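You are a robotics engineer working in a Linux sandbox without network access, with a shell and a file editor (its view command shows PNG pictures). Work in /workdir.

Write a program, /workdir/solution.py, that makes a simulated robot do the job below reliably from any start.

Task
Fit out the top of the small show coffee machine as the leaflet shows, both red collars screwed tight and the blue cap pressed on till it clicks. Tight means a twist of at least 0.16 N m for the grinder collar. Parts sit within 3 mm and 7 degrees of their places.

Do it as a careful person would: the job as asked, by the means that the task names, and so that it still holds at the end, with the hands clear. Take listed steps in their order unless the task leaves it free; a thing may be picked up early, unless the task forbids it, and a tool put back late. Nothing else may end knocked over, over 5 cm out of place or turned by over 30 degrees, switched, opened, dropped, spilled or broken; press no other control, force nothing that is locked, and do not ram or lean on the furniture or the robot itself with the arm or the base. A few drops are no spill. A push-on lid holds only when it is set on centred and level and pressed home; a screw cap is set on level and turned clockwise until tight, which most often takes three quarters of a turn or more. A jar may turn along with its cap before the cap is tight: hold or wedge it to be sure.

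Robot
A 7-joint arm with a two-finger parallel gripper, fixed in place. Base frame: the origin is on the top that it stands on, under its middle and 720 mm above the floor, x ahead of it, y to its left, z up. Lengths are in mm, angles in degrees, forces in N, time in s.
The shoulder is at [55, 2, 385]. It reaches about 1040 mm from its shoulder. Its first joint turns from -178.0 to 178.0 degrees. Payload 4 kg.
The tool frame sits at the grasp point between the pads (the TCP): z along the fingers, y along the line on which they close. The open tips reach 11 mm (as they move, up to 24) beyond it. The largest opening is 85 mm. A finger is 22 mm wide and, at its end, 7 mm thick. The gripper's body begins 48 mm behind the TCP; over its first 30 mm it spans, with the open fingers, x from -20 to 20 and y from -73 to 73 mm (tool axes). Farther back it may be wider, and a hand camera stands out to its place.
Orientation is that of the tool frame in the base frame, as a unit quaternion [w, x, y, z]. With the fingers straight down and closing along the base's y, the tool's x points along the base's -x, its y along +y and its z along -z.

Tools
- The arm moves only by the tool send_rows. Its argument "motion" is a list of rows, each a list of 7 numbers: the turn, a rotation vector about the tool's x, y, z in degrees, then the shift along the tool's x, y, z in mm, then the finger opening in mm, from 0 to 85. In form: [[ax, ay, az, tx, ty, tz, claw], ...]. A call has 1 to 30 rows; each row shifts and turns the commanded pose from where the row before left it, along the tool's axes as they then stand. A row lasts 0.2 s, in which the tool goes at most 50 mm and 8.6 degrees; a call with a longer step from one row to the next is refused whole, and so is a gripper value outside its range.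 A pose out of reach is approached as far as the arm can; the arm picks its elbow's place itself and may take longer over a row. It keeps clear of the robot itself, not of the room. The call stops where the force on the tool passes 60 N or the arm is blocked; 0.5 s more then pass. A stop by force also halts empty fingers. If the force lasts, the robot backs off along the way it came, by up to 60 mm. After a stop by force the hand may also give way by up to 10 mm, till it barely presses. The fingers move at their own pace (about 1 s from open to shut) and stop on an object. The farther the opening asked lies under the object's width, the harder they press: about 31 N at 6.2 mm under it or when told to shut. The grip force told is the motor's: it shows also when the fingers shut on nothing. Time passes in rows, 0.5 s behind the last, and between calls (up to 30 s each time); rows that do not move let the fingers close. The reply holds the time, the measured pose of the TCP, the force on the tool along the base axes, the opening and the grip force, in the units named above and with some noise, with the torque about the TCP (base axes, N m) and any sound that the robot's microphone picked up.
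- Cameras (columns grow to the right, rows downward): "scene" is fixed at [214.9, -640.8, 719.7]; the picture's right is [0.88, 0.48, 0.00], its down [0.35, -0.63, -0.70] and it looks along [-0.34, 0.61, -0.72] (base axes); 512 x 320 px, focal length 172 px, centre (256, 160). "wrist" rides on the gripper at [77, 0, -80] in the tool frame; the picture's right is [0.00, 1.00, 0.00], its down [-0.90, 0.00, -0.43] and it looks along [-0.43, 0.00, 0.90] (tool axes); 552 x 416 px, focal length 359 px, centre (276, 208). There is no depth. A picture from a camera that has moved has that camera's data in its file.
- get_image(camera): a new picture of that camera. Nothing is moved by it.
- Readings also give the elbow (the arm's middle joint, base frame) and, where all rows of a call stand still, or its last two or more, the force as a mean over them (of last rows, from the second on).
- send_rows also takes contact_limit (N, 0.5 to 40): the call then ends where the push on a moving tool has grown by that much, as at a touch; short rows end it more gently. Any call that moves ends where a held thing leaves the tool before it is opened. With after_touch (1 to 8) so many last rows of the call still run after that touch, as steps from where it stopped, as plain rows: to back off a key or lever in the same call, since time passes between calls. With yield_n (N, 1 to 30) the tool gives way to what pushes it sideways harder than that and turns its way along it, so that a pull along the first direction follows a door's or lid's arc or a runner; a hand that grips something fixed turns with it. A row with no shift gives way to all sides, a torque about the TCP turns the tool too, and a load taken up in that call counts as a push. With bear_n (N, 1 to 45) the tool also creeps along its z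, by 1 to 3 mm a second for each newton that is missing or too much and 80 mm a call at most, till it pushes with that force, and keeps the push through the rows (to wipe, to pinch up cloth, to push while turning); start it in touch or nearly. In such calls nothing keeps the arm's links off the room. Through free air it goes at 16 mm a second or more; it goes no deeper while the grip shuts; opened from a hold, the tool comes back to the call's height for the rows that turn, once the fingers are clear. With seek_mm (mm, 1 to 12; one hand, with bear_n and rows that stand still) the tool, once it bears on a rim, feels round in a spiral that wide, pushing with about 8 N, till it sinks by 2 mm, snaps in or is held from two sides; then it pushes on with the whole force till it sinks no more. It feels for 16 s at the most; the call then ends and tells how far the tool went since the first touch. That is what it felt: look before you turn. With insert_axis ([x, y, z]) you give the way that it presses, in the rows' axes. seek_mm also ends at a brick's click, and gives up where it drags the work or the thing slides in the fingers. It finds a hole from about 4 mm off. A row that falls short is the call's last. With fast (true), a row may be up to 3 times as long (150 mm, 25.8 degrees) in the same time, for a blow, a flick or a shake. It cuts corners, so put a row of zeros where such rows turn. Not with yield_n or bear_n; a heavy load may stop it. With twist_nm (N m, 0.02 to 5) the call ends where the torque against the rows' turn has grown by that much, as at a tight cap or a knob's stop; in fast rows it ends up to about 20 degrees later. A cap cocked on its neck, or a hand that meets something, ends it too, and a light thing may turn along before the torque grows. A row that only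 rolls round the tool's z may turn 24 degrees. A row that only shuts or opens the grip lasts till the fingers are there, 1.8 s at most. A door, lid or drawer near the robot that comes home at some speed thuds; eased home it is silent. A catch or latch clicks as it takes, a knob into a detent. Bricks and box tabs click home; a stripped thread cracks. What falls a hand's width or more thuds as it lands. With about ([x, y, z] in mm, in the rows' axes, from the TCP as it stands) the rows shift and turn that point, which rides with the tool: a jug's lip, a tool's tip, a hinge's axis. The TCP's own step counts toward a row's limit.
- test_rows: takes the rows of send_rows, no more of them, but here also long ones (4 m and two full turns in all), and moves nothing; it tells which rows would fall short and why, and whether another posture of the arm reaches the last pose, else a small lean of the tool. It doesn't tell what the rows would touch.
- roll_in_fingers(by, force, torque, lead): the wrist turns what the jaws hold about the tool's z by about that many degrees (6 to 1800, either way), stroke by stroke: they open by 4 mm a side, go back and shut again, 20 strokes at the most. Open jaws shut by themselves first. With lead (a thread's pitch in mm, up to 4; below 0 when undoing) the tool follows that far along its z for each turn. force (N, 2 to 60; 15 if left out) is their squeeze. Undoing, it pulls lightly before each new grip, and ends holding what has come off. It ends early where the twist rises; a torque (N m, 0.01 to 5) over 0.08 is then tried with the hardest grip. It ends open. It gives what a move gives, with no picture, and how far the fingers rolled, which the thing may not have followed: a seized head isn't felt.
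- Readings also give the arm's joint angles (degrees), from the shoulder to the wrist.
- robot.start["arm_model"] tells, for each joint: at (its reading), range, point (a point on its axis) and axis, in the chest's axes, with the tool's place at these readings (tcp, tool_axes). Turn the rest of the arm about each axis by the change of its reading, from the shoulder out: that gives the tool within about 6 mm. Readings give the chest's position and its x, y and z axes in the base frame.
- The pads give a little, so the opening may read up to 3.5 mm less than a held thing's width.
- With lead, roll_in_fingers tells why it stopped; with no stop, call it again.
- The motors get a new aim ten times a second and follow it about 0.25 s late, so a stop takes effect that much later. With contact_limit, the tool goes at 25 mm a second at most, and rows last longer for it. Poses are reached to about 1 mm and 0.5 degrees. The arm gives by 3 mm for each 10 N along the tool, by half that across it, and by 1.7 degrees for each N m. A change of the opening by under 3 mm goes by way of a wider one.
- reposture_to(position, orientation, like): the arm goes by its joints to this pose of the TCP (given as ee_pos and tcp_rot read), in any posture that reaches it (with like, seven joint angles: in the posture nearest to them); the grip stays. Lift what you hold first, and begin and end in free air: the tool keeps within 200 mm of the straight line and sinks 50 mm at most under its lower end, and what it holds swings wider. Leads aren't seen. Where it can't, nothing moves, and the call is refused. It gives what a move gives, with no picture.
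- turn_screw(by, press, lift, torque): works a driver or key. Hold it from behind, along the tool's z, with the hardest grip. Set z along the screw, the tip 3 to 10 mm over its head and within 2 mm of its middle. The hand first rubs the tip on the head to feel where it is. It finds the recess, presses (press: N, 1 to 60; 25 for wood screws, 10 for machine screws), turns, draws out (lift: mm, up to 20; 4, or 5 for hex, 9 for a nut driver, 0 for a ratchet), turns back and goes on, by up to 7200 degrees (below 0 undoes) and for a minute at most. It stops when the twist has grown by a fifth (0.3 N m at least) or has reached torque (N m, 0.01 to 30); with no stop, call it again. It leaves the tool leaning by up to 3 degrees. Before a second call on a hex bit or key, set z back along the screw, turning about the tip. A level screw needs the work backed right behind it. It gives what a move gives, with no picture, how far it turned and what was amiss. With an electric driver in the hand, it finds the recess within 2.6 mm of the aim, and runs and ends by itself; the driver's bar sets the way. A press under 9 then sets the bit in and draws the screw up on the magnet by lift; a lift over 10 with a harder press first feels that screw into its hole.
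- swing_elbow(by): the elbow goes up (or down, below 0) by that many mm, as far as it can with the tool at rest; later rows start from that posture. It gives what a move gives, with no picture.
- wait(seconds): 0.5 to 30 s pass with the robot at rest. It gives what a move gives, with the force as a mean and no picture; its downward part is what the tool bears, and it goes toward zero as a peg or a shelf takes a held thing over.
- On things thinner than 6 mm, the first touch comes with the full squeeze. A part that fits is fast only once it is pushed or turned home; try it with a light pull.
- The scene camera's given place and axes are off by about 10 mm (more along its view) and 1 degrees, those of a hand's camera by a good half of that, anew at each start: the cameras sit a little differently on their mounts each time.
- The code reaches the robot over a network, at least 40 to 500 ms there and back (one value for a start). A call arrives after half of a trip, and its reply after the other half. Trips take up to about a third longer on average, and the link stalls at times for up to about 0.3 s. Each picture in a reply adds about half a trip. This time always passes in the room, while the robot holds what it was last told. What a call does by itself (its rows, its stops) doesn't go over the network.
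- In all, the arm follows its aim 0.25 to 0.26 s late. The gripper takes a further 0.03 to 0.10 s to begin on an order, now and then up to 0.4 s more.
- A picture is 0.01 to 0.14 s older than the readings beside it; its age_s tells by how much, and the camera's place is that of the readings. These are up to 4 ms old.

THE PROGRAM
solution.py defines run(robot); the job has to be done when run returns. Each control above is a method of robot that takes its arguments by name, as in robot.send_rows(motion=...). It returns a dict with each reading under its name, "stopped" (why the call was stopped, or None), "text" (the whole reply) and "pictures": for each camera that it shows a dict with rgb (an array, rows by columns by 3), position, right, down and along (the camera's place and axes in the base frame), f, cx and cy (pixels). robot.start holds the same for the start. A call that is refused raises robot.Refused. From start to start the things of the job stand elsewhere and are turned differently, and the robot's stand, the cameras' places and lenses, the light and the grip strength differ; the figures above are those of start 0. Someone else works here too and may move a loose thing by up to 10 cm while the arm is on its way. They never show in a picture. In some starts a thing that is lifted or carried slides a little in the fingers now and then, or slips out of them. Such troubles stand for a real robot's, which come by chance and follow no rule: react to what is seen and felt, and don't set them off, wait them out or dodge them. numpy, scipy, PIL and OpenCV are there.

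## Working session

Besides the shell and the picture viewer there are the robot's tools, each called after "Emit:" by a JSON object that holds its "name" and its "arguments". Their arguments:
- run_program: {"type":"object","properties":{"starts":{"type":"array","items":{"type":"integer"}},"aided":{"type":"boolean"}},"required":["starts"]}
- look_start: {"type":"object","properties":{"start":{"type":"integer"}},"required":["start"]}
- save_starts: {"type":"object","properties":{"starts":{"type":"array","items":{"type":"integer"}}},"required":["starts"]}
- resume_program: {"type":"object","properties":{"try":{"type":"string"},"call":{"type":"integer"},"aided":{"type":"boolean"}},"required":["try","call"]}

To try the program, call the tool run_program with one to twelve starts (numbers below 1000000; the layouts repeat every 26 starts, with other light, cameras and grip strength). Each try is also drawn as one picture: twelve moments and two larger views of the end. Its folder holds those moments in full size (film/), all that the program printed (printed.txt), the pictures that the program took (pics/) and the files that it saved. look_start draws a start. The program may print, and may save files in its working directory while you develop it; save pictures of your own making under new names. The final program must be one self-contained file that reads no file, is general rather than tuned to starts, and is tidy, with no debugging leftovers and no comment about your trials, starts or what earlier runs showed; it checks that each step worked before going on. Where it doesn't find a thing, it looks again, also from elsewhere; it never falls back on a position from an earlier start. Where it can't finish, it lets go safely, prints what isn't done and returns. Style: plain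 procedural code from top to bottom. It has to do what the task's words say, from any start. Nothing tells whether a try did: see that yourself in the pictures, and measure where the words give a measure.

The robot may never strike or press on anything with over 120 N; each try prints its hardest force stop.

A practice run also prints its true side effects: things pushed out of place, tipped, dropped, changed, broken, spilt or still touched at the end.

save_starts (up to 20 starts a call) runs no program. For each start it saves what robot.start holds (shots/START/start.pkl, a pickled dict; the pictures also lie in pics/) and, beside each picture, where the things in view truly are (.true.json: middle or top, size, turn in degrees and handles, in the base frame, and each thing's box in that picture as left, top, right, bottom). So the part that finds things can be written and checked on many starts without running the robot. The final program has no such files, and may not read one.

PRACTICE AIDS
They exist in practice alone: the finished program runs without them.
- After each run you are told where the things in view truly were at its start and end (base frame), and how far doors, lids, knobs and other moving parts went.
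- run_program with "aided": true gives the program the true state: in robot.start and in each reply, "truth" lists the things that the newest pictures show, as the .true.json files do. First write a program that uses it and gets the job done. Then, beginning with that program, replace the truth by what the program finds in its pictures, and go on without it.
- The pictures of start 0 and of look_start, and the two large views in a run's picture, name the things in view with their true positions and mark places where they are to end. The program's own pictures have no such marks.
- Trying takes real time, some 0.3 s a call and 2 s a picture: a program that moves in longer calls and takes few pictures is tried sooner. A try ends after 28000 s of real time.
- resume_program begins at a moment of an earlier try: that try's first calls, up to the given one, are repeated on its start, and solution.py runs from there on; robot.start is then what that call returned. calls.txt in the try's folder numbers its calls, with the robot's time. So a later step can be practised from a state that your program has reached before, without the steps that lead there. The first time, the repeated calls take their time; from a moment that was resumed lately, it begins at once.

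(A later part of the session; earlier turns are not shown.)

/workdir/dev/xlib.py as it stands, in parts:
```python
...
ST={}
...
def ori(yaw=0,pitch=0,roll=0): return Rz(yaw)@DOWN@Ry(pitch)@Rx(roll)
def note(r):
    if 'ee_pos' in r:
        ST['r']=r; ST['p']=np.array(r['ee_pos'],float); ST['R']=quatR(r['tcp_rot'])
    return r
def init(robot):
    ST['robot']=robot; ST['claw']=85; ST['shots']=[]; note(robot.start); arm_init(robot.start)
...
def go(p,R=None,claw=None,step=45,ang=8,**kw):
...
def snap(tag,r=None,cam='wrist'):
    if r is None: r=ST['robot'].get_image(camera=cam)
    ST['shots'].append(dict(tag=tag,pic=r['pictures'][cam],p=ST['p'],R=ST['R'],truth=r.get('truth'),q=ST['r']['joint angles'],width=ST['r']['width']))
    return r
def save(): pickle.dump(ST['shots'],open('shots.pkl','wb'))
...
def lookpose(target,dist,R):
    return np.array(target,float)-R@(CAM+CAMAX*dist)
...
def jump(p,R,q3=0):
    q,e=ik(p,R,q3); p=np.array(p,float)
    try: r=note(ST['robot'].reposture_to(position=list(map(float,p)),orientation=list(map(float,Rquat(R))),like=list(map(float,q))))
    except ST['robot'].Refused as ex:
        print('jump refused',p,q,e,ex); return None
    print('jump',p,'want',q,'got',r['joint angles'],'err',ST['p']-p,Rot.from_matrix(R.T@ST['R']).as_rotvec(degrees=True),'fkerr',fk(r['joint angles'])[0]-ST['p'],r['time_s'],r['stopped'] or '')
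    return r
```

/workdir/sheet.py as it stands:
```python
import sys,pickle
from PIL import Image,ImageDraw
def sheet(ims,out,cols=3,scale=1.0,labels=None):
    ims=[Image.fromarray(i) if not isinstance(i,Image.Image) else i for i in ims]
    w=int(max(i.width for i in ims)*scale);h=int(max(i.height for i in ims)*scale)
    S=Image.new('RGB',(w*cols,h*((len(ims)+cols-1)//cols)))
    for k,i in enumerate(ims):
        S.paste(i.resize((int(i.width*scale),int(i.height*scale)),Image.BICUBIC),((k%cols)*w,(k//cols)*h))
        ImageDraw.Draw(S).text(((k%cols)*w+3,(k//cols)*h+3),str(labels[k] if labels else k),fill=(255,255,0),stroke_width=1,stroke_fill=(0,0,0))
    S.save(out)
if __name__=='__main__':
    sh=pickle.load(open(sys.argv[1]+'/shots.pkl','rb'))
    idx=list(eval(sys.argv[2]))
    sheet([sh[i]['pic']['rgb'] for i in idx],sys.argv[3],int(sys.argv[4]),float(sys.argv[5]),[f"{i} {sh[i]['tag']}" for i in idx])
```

View /workdir/pics/a.png

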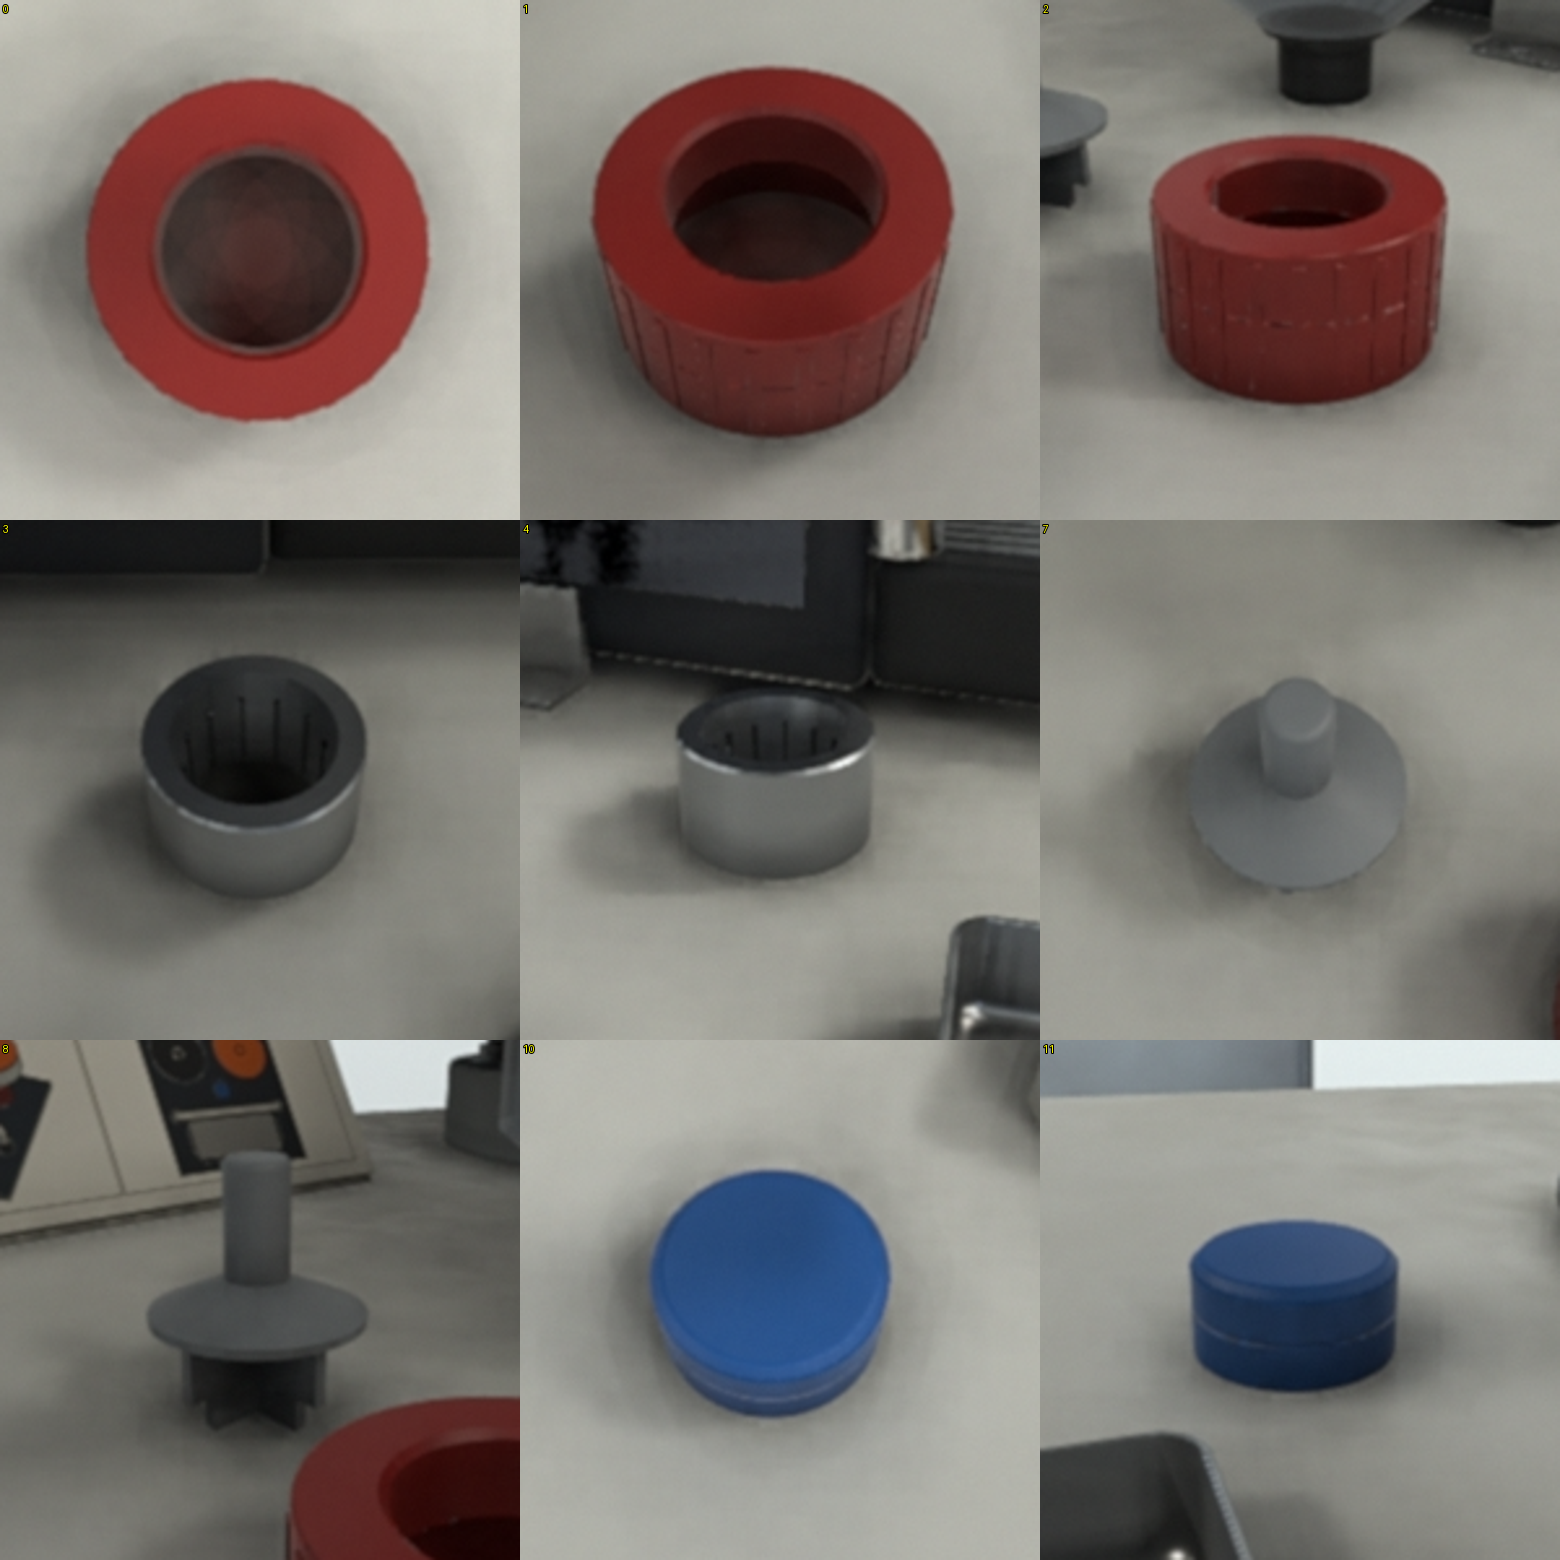

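View /workdir/pics/b.png

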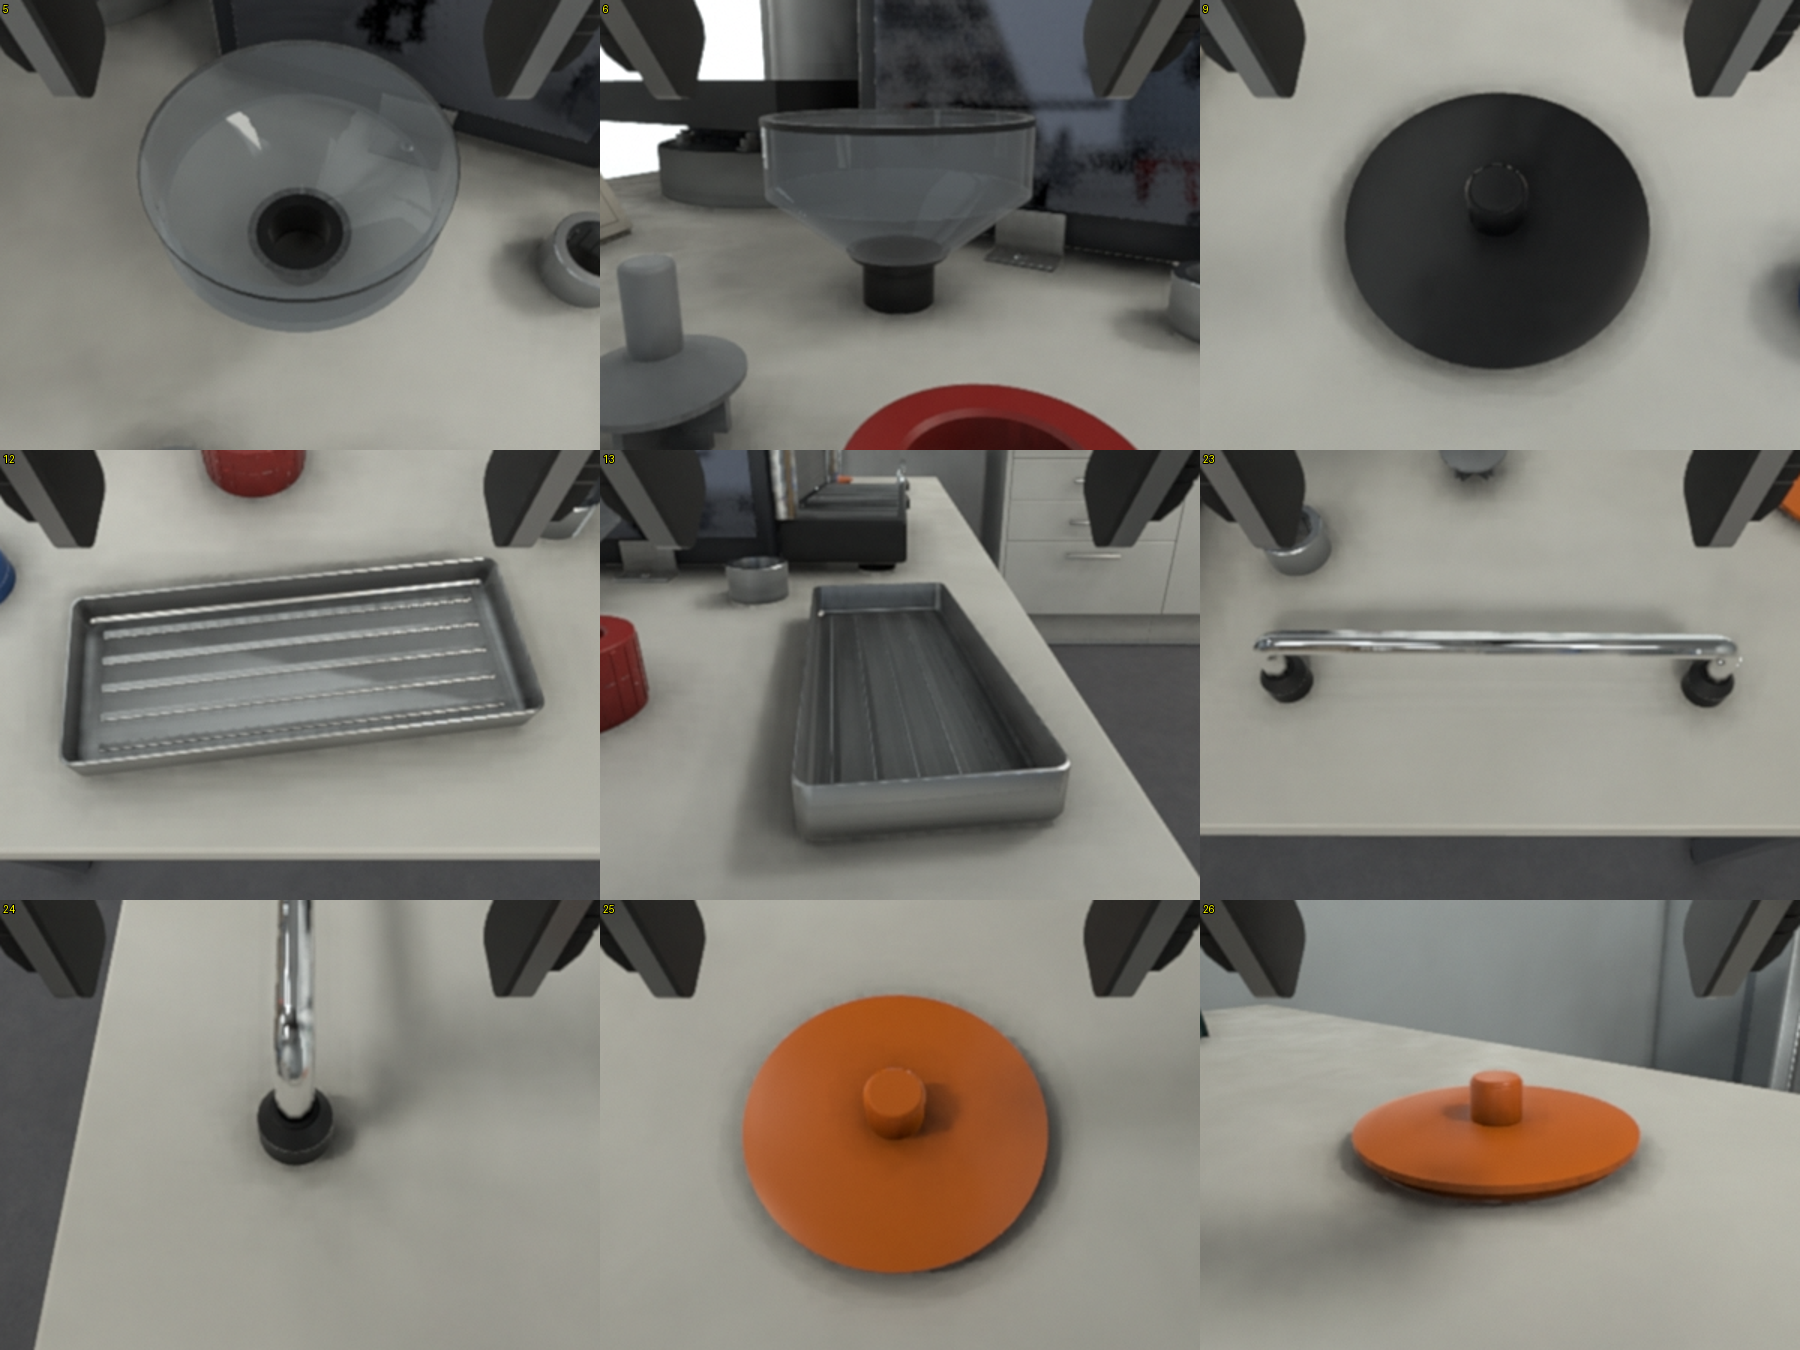

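View /workdir/pics/c.png

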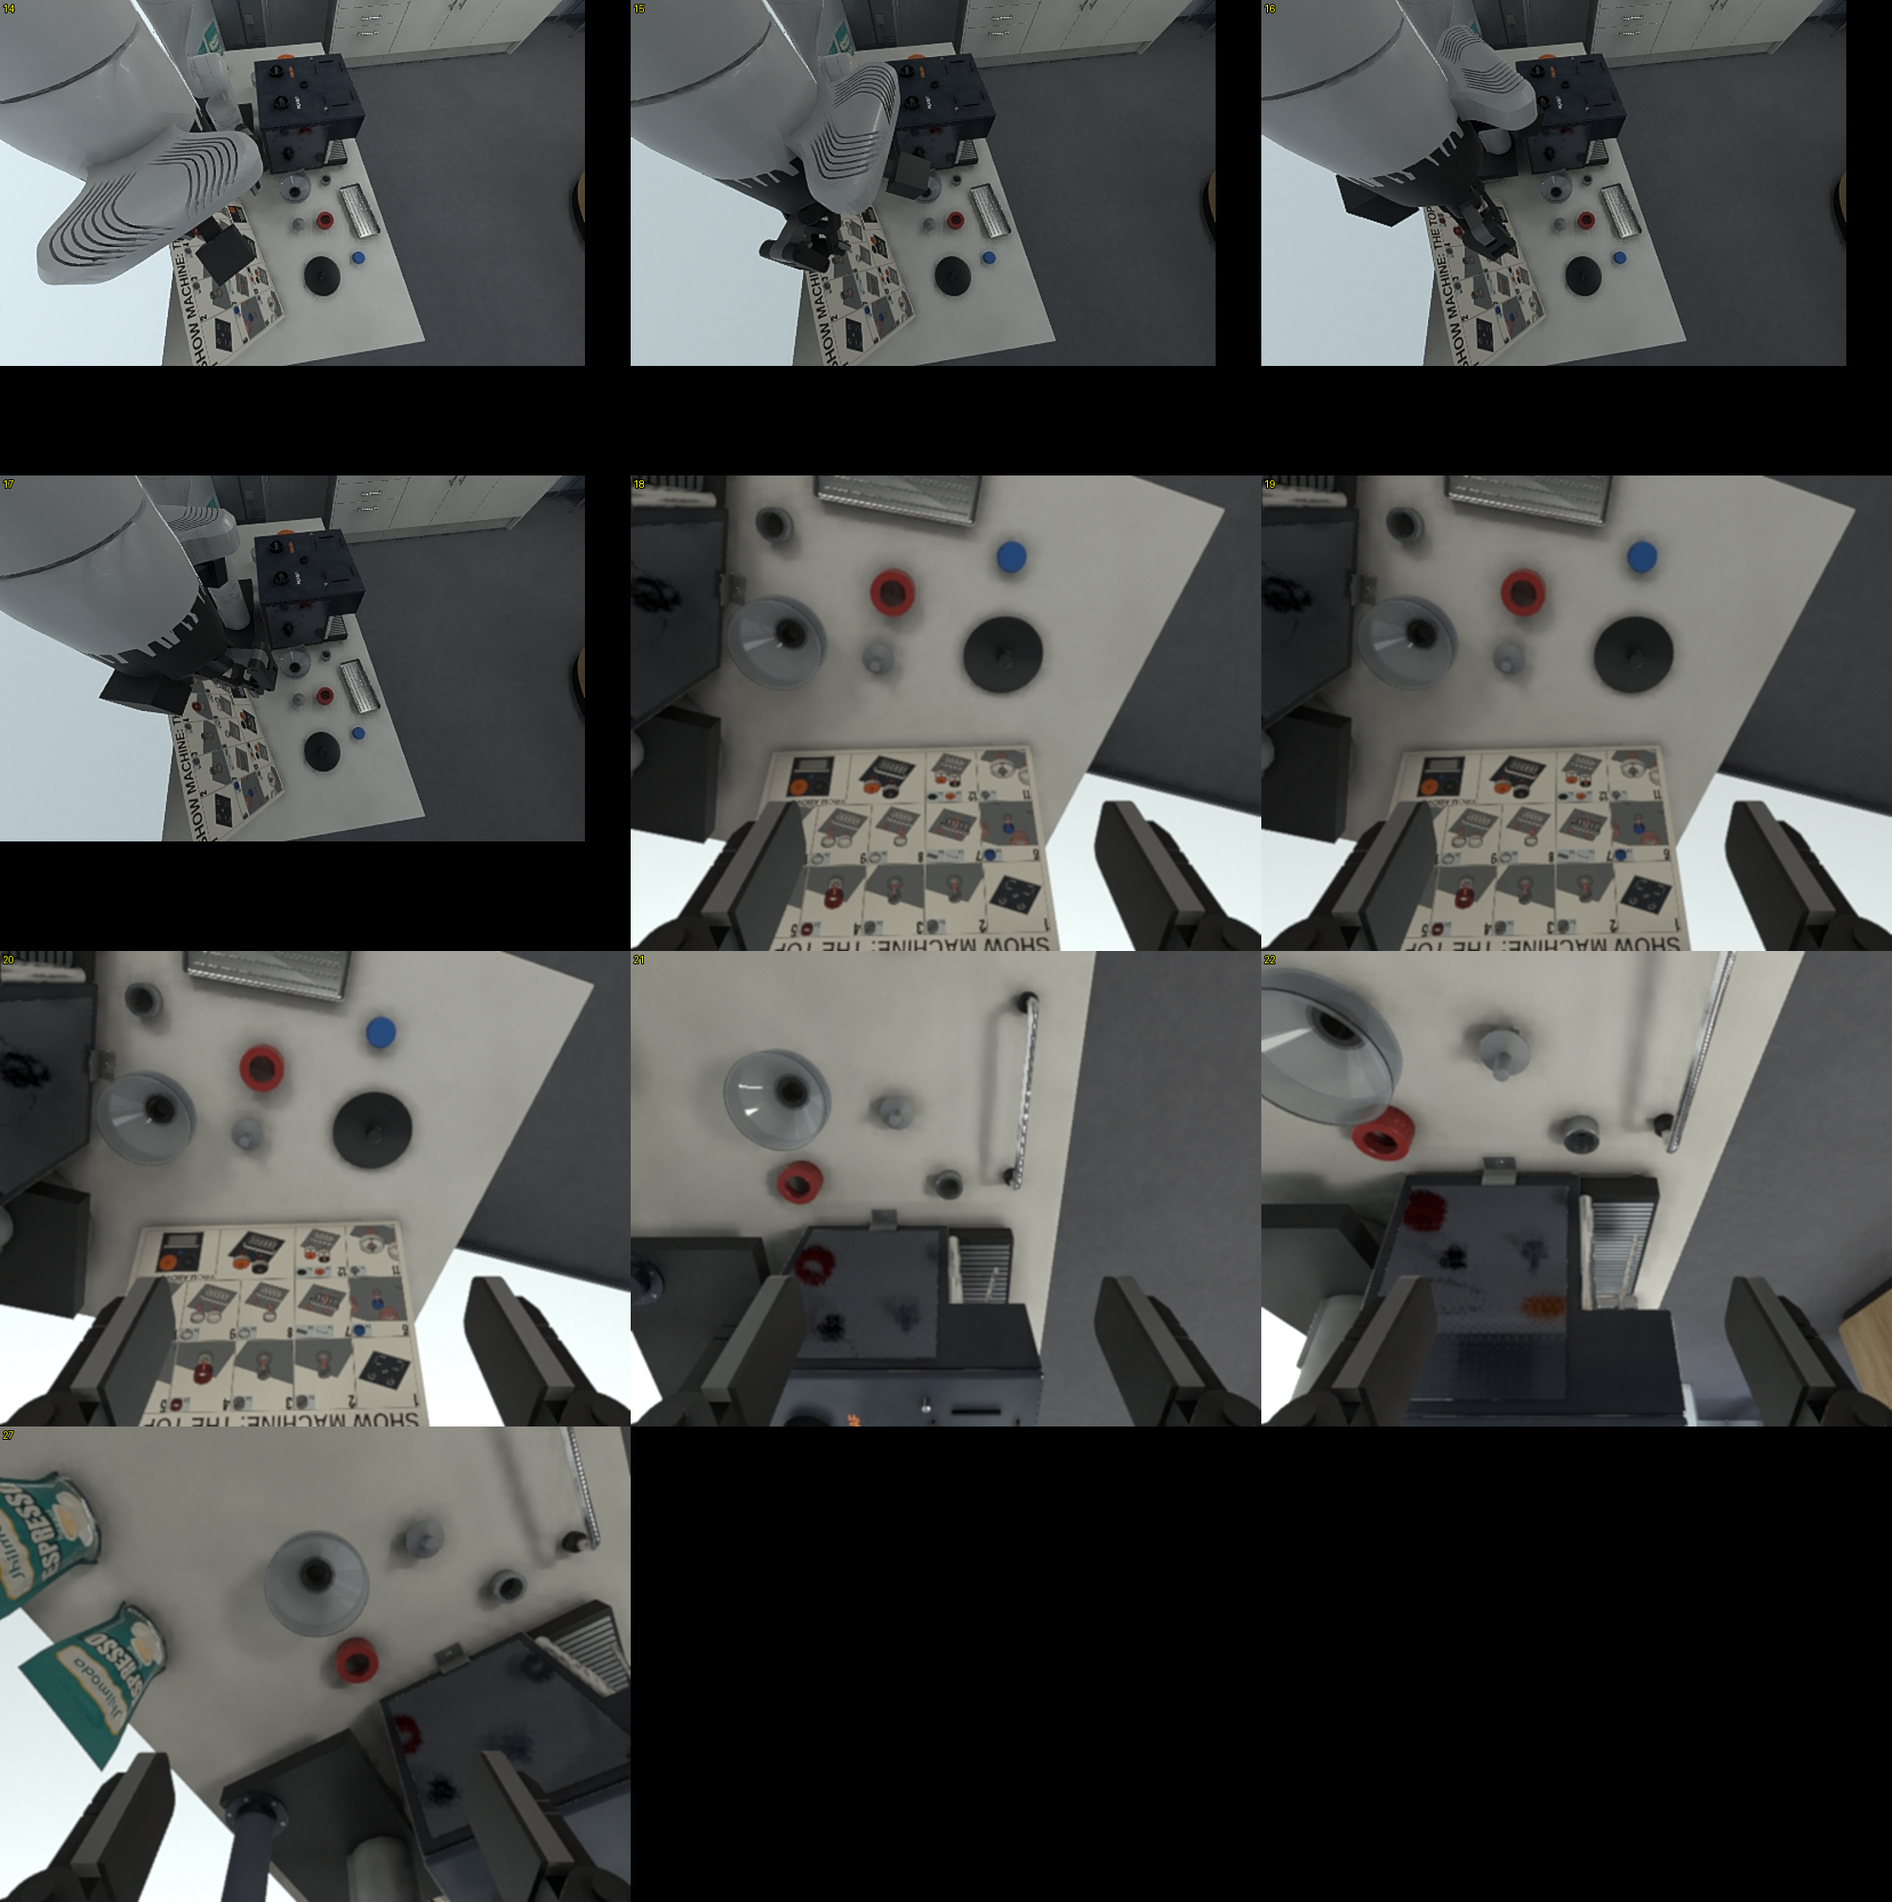

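```bash
cd /workdir; cat > dev/x3.py <<'E'
def run(robot):
    init(robot)
    def s(tag,cam='wrist'):
        note(robot.wait(seconds=.5)); snap(tag,cam=cam)
    jump([400,-30,540],ori(-90))
    for c,d,yaw,pitch in (((350,50,300),330,-90,0),((350,50,300),330,180,0),((350,50,300),330,90,0),((350,50,300),330,135,20),((350,50,300),300,-135,20),
        ((250,-18,310),140,180,20),((250,-18,310),170,90,-45),((250,118,310),170,-90,-45),((325,50,305),150,180,-30),((380,-68,305),150,90,-40),((380,-68,305),150,180,-35)):
        R=ori(yaw,pitch); p=lookpose(c,d,R)
        go([ST['p'][0],ST['p'][1],max(ST['p'][2],450)])
        if jump([p[0],p[1],max(p[2],450)],R) is None: continue
        go(p,R); s('m')
    go([400,-100,480])
    jump([380,-380,450],ori(90,-10)); s('side')
    jump([300,-380,300],ori(130,-20)); s('side')
    go([450,-330,130],ori(90,-50)); s('side')
    go([450,-380,300],ori(90,0))
    jump([380,-380,520],ori(-164))
    for yaw in (-80,-35,10,55,100,145,190,235):
        jump([-28,-520,520],ori(yaw+15,0)); s('hand','scene')
    jump([-28,-520,520],ori(160,0))
    for w in (60,40,20,0):
        go(ST['p'],claw=w); s('hand','scene'); s('fingers')
    save()
E
cat dev/xlib.py dev/x3.py > solution.py
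```

```text
(no output)
```

Emit:
{"name": "run_program", "arguments": {"starts": [0], "aided": true}}

```text
start 0: the program ran to its end; ended at 183 s after 113 calls; force stops 0; side effects: none; picture: runs/007_start0/film.png
truly, at the start (base frame, mm): cup warming pan middle [479.0, -293.0, 10.0], turned 97.0 degrees; cup rail middle [480.0, 398.0, 29.0], turned 89.0 degrees; ring burr middle [383.0, -156.0, 12.0], turned 101.0 degrees; empty bean hopper middle [252.0, -196.0, 43.0], turned 77.0 degrees; finger guard middle [249.0, -319.0, 28.0], turned -158.0 degrees; house lid middle [300.0, -492.0, 15.0], turned -81.0 degrees; finger guard middle [316.0, 381.0, 28.0], turned 139.0 degrees; tablet chute cap middle [431.0, -456.0, 10.0], turned 115.0 degrees; grinder collar middle [344.0, -318.0, 16.0], turned 100.0 degrees
truly, at the end (base frame, mm): cup warming pan middle [479.0, -293.0, 10.0], turned 97.0 degrees; ring burr middle [383.0, -156.0, 12.0], turned 101.0 degrees; empty bean hopper middle [252.0, -196.0, 43.0], turned 77.0 degrees; finger guard middle [249.0, -319.0, 28.0], turned -158.0 degrees; house lid middle [300.0, -492.0, 15.0], turned -81.0 degrees; tablet chute cap middle [431.0, -456.0, 10.0], turned 115.0 degrees; grinder collar middle [344.0, -318.0, 16.0], turned 100.0 degrees
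6.7, -1.8, 50.6, 0.6, 102.5, 65.4] err [-0.3 -0.1  0.4] [-0.16  0.32  0.13] fkerr [0.91 0.69 0.21] 118.9 
jump [ -28. -520.  520.] want [ -99.79   32.47    0.     40.97   -0.    106.56 -145.23] got [-98.2, 32.4, 4.1, 41.1, -2.3, 106.6, -144.0] err [-0.6  0.3  0.1] [ 0.  0. -0.] fkerr [ 0.5 -0.2 -0.4] 130.2 
jump [ -28. -520.  520.] want [ -99.79   32.46    0.     40.98   -0.    106.56 -100.23] got [-100.9, 32.7, -2.8, 40.7, 1.4, 106.8, -100.9] err [ 0.1  0.2 -0.2] [-0.13 -0.09 -0.08] fkerr [ 0.58 -0.13 -0.09] 134.6 
jump [ -28. -520.  520.] want [-99.79  32.45   0.    40.99  -0.   106.55 -55.23] got [-99.9, 32.7, -0.3, 40.5, 0.1, 107.0, -55.5] err [0.1 0.1 0.3] [-0.09 -0.14  0.18] fkerr [ 0.3  -0.16  0.03] 139.1 
jump [ -28. -520.  520.] want [-99.79  32.45   0.    41.    -0.   106.55 -10.23] got [-99.4, 32.5, 0.9, 41.0, -0.5, 106.7, -10.0] err [ 0.3  0.5 -0.3] [ 0.07 -0.09 -0.05] fkerr [ 0.14 -0.03 -0.29] 143.5 
jump [ -28. -520.  520.] want [-99.8   32.45   0.    41.    -0.   106.55  34.78] got [-99.5, 32.5, 0.6, 41.0, -0.3, 106.6, 35.1] err [-0.5  0.1 -0.3] [-0.06 -0.1  -0.16] fkerr [ 0.9  -0.11 -0.26] 147.9 
jump [ -28. -520.  520.] want [-99.8   32.45   0.    40.99  -0.   106.55  79.78] got [-100.0, 32.4, -0.8, 41.1, 0.6, 106.3, 79.7] err [-0.1  0.1  0.1] [-0.13 -0.09 -0.19] fkerr [ 0.25 -0.79 -0.09] 152.3 
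jump [ -28. -520.  520.] want [-99.8   32.46   0.    40.97  -0.   106.56 124.78] got [-100.7, 32.4, -2.4, 41.2, 1.3, 106.2, 123.8] err [ 0.1 -0.3 -0.2] [-0.22 -0.05  0.29] fkerr [ 0.42 -0.28 -0.04] 156.7 
jump [ -28. -520.  520.] want [-99.8   32.47   0.    40.96  -0.   106.56 169.78] got [-100.0, 32.6, -0.7, 40.8, 0.4, 106.7, 169.7] err [-0.2  0.  -0.3] [-0.07  0.09 -0.05] fkerr [ 0.77 -0.16  0.03] 161.1 
jump [ -28. -520.  520.] want [-99.8   32.45   0.    40.99  -0.   106.55  79.78] got [-98.8, 32.6, 2.3, 40.8, -1.3, 106.8, 80.2] err [ 0.3  0.  -0.4] [ 0.11 -0.02  0.15] fkerr [ 0.67 -0.32 -0.15] 167.7 
go [ -27.7 -520.   519.6] err [ 0.   0.1 -0.1] [ 0.11 -0.02 -0.  ] q [-98.8, 32.6, 2.3, 40.8, -1.3, 106.8, 80.2] F [-0.6, 0.3, -0.2] w 60.5 t 168.9 
go [ -27.7 -519.9  519.5] err [0. 0. 0.] [0. 0. 0.] q [-98.8, 32.6, 2.3, 40.8, -1.3, 106.8, 80.2] F [0.3, 0.0, -0.8] w 40.3 t 172.8 
go [ -27.7 -519.9  519.5] err [ 0.   0.  -0.1] [0. 0. 0.] q [-98.8, 32.6, 2.3, 40.8, -1.3, 106.8, 80.2] F [0.1, 0.5, 0.5] w 20.2 t 176.7 
go [ -27.7 -519.9  519.4] err [0. 0. 0.] [0. 0. 0.] q [-98.8, 32.6, 2.3, 40.9, -1.3, 106.8, 80.2] F [-0.1, 0.1, -0.6] w 0.0 t 180.6
```

```bash
cd /workdir; grep refused runs/007_start0/printed.txt; python3 - <<'E'
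import pickle,numpy as np
from sheet import *
sh=pickle.load(open('runs/007_start0/shots.pkl','rb'))
print([(i,s['tag']) for i,s in enumerate(sh)])
idx=[i for i,s in enumerate(sh) if s['tag'] in('m','side')][2:]
sheet([(255*(sh[i]['pic']['rgb']/255.)**.7).astype('uint8') for i in idx],'pics/a.png',3,1.1,idx)
idx=[i for i,s in enumerate(sh) if s['tag'] in('hand',)]
sheet([sh[i]['pic']['rgb'][:240,:240] for i in idx],'pics/b.png',4,2,idx)
E
```

```text
[(0, 'm'), (1, 'm'), (2, 'm'), (3, 'm'), (4, 'm'), (5, 'm'), (6, 'm'), (7, 'm'), (8, 'm'), (9, 'm'), (10, 'm'), (11, 'side'), (12, 'side'), (13, 'side'), (14, 'hand'), (15, 'hand'), (16, 'hand'), (17, 'hand'), (18, 'hand'), (19, 'hand'), (20, 'hand'), (21, 'hand'), (22, 'hand'), (23, 'fingers'), (24, 'hand'), (25, 'fingers'), (26, 'hand'), (27, 'fingers'), (28, 'hand'), (29, 'fingers')]
```

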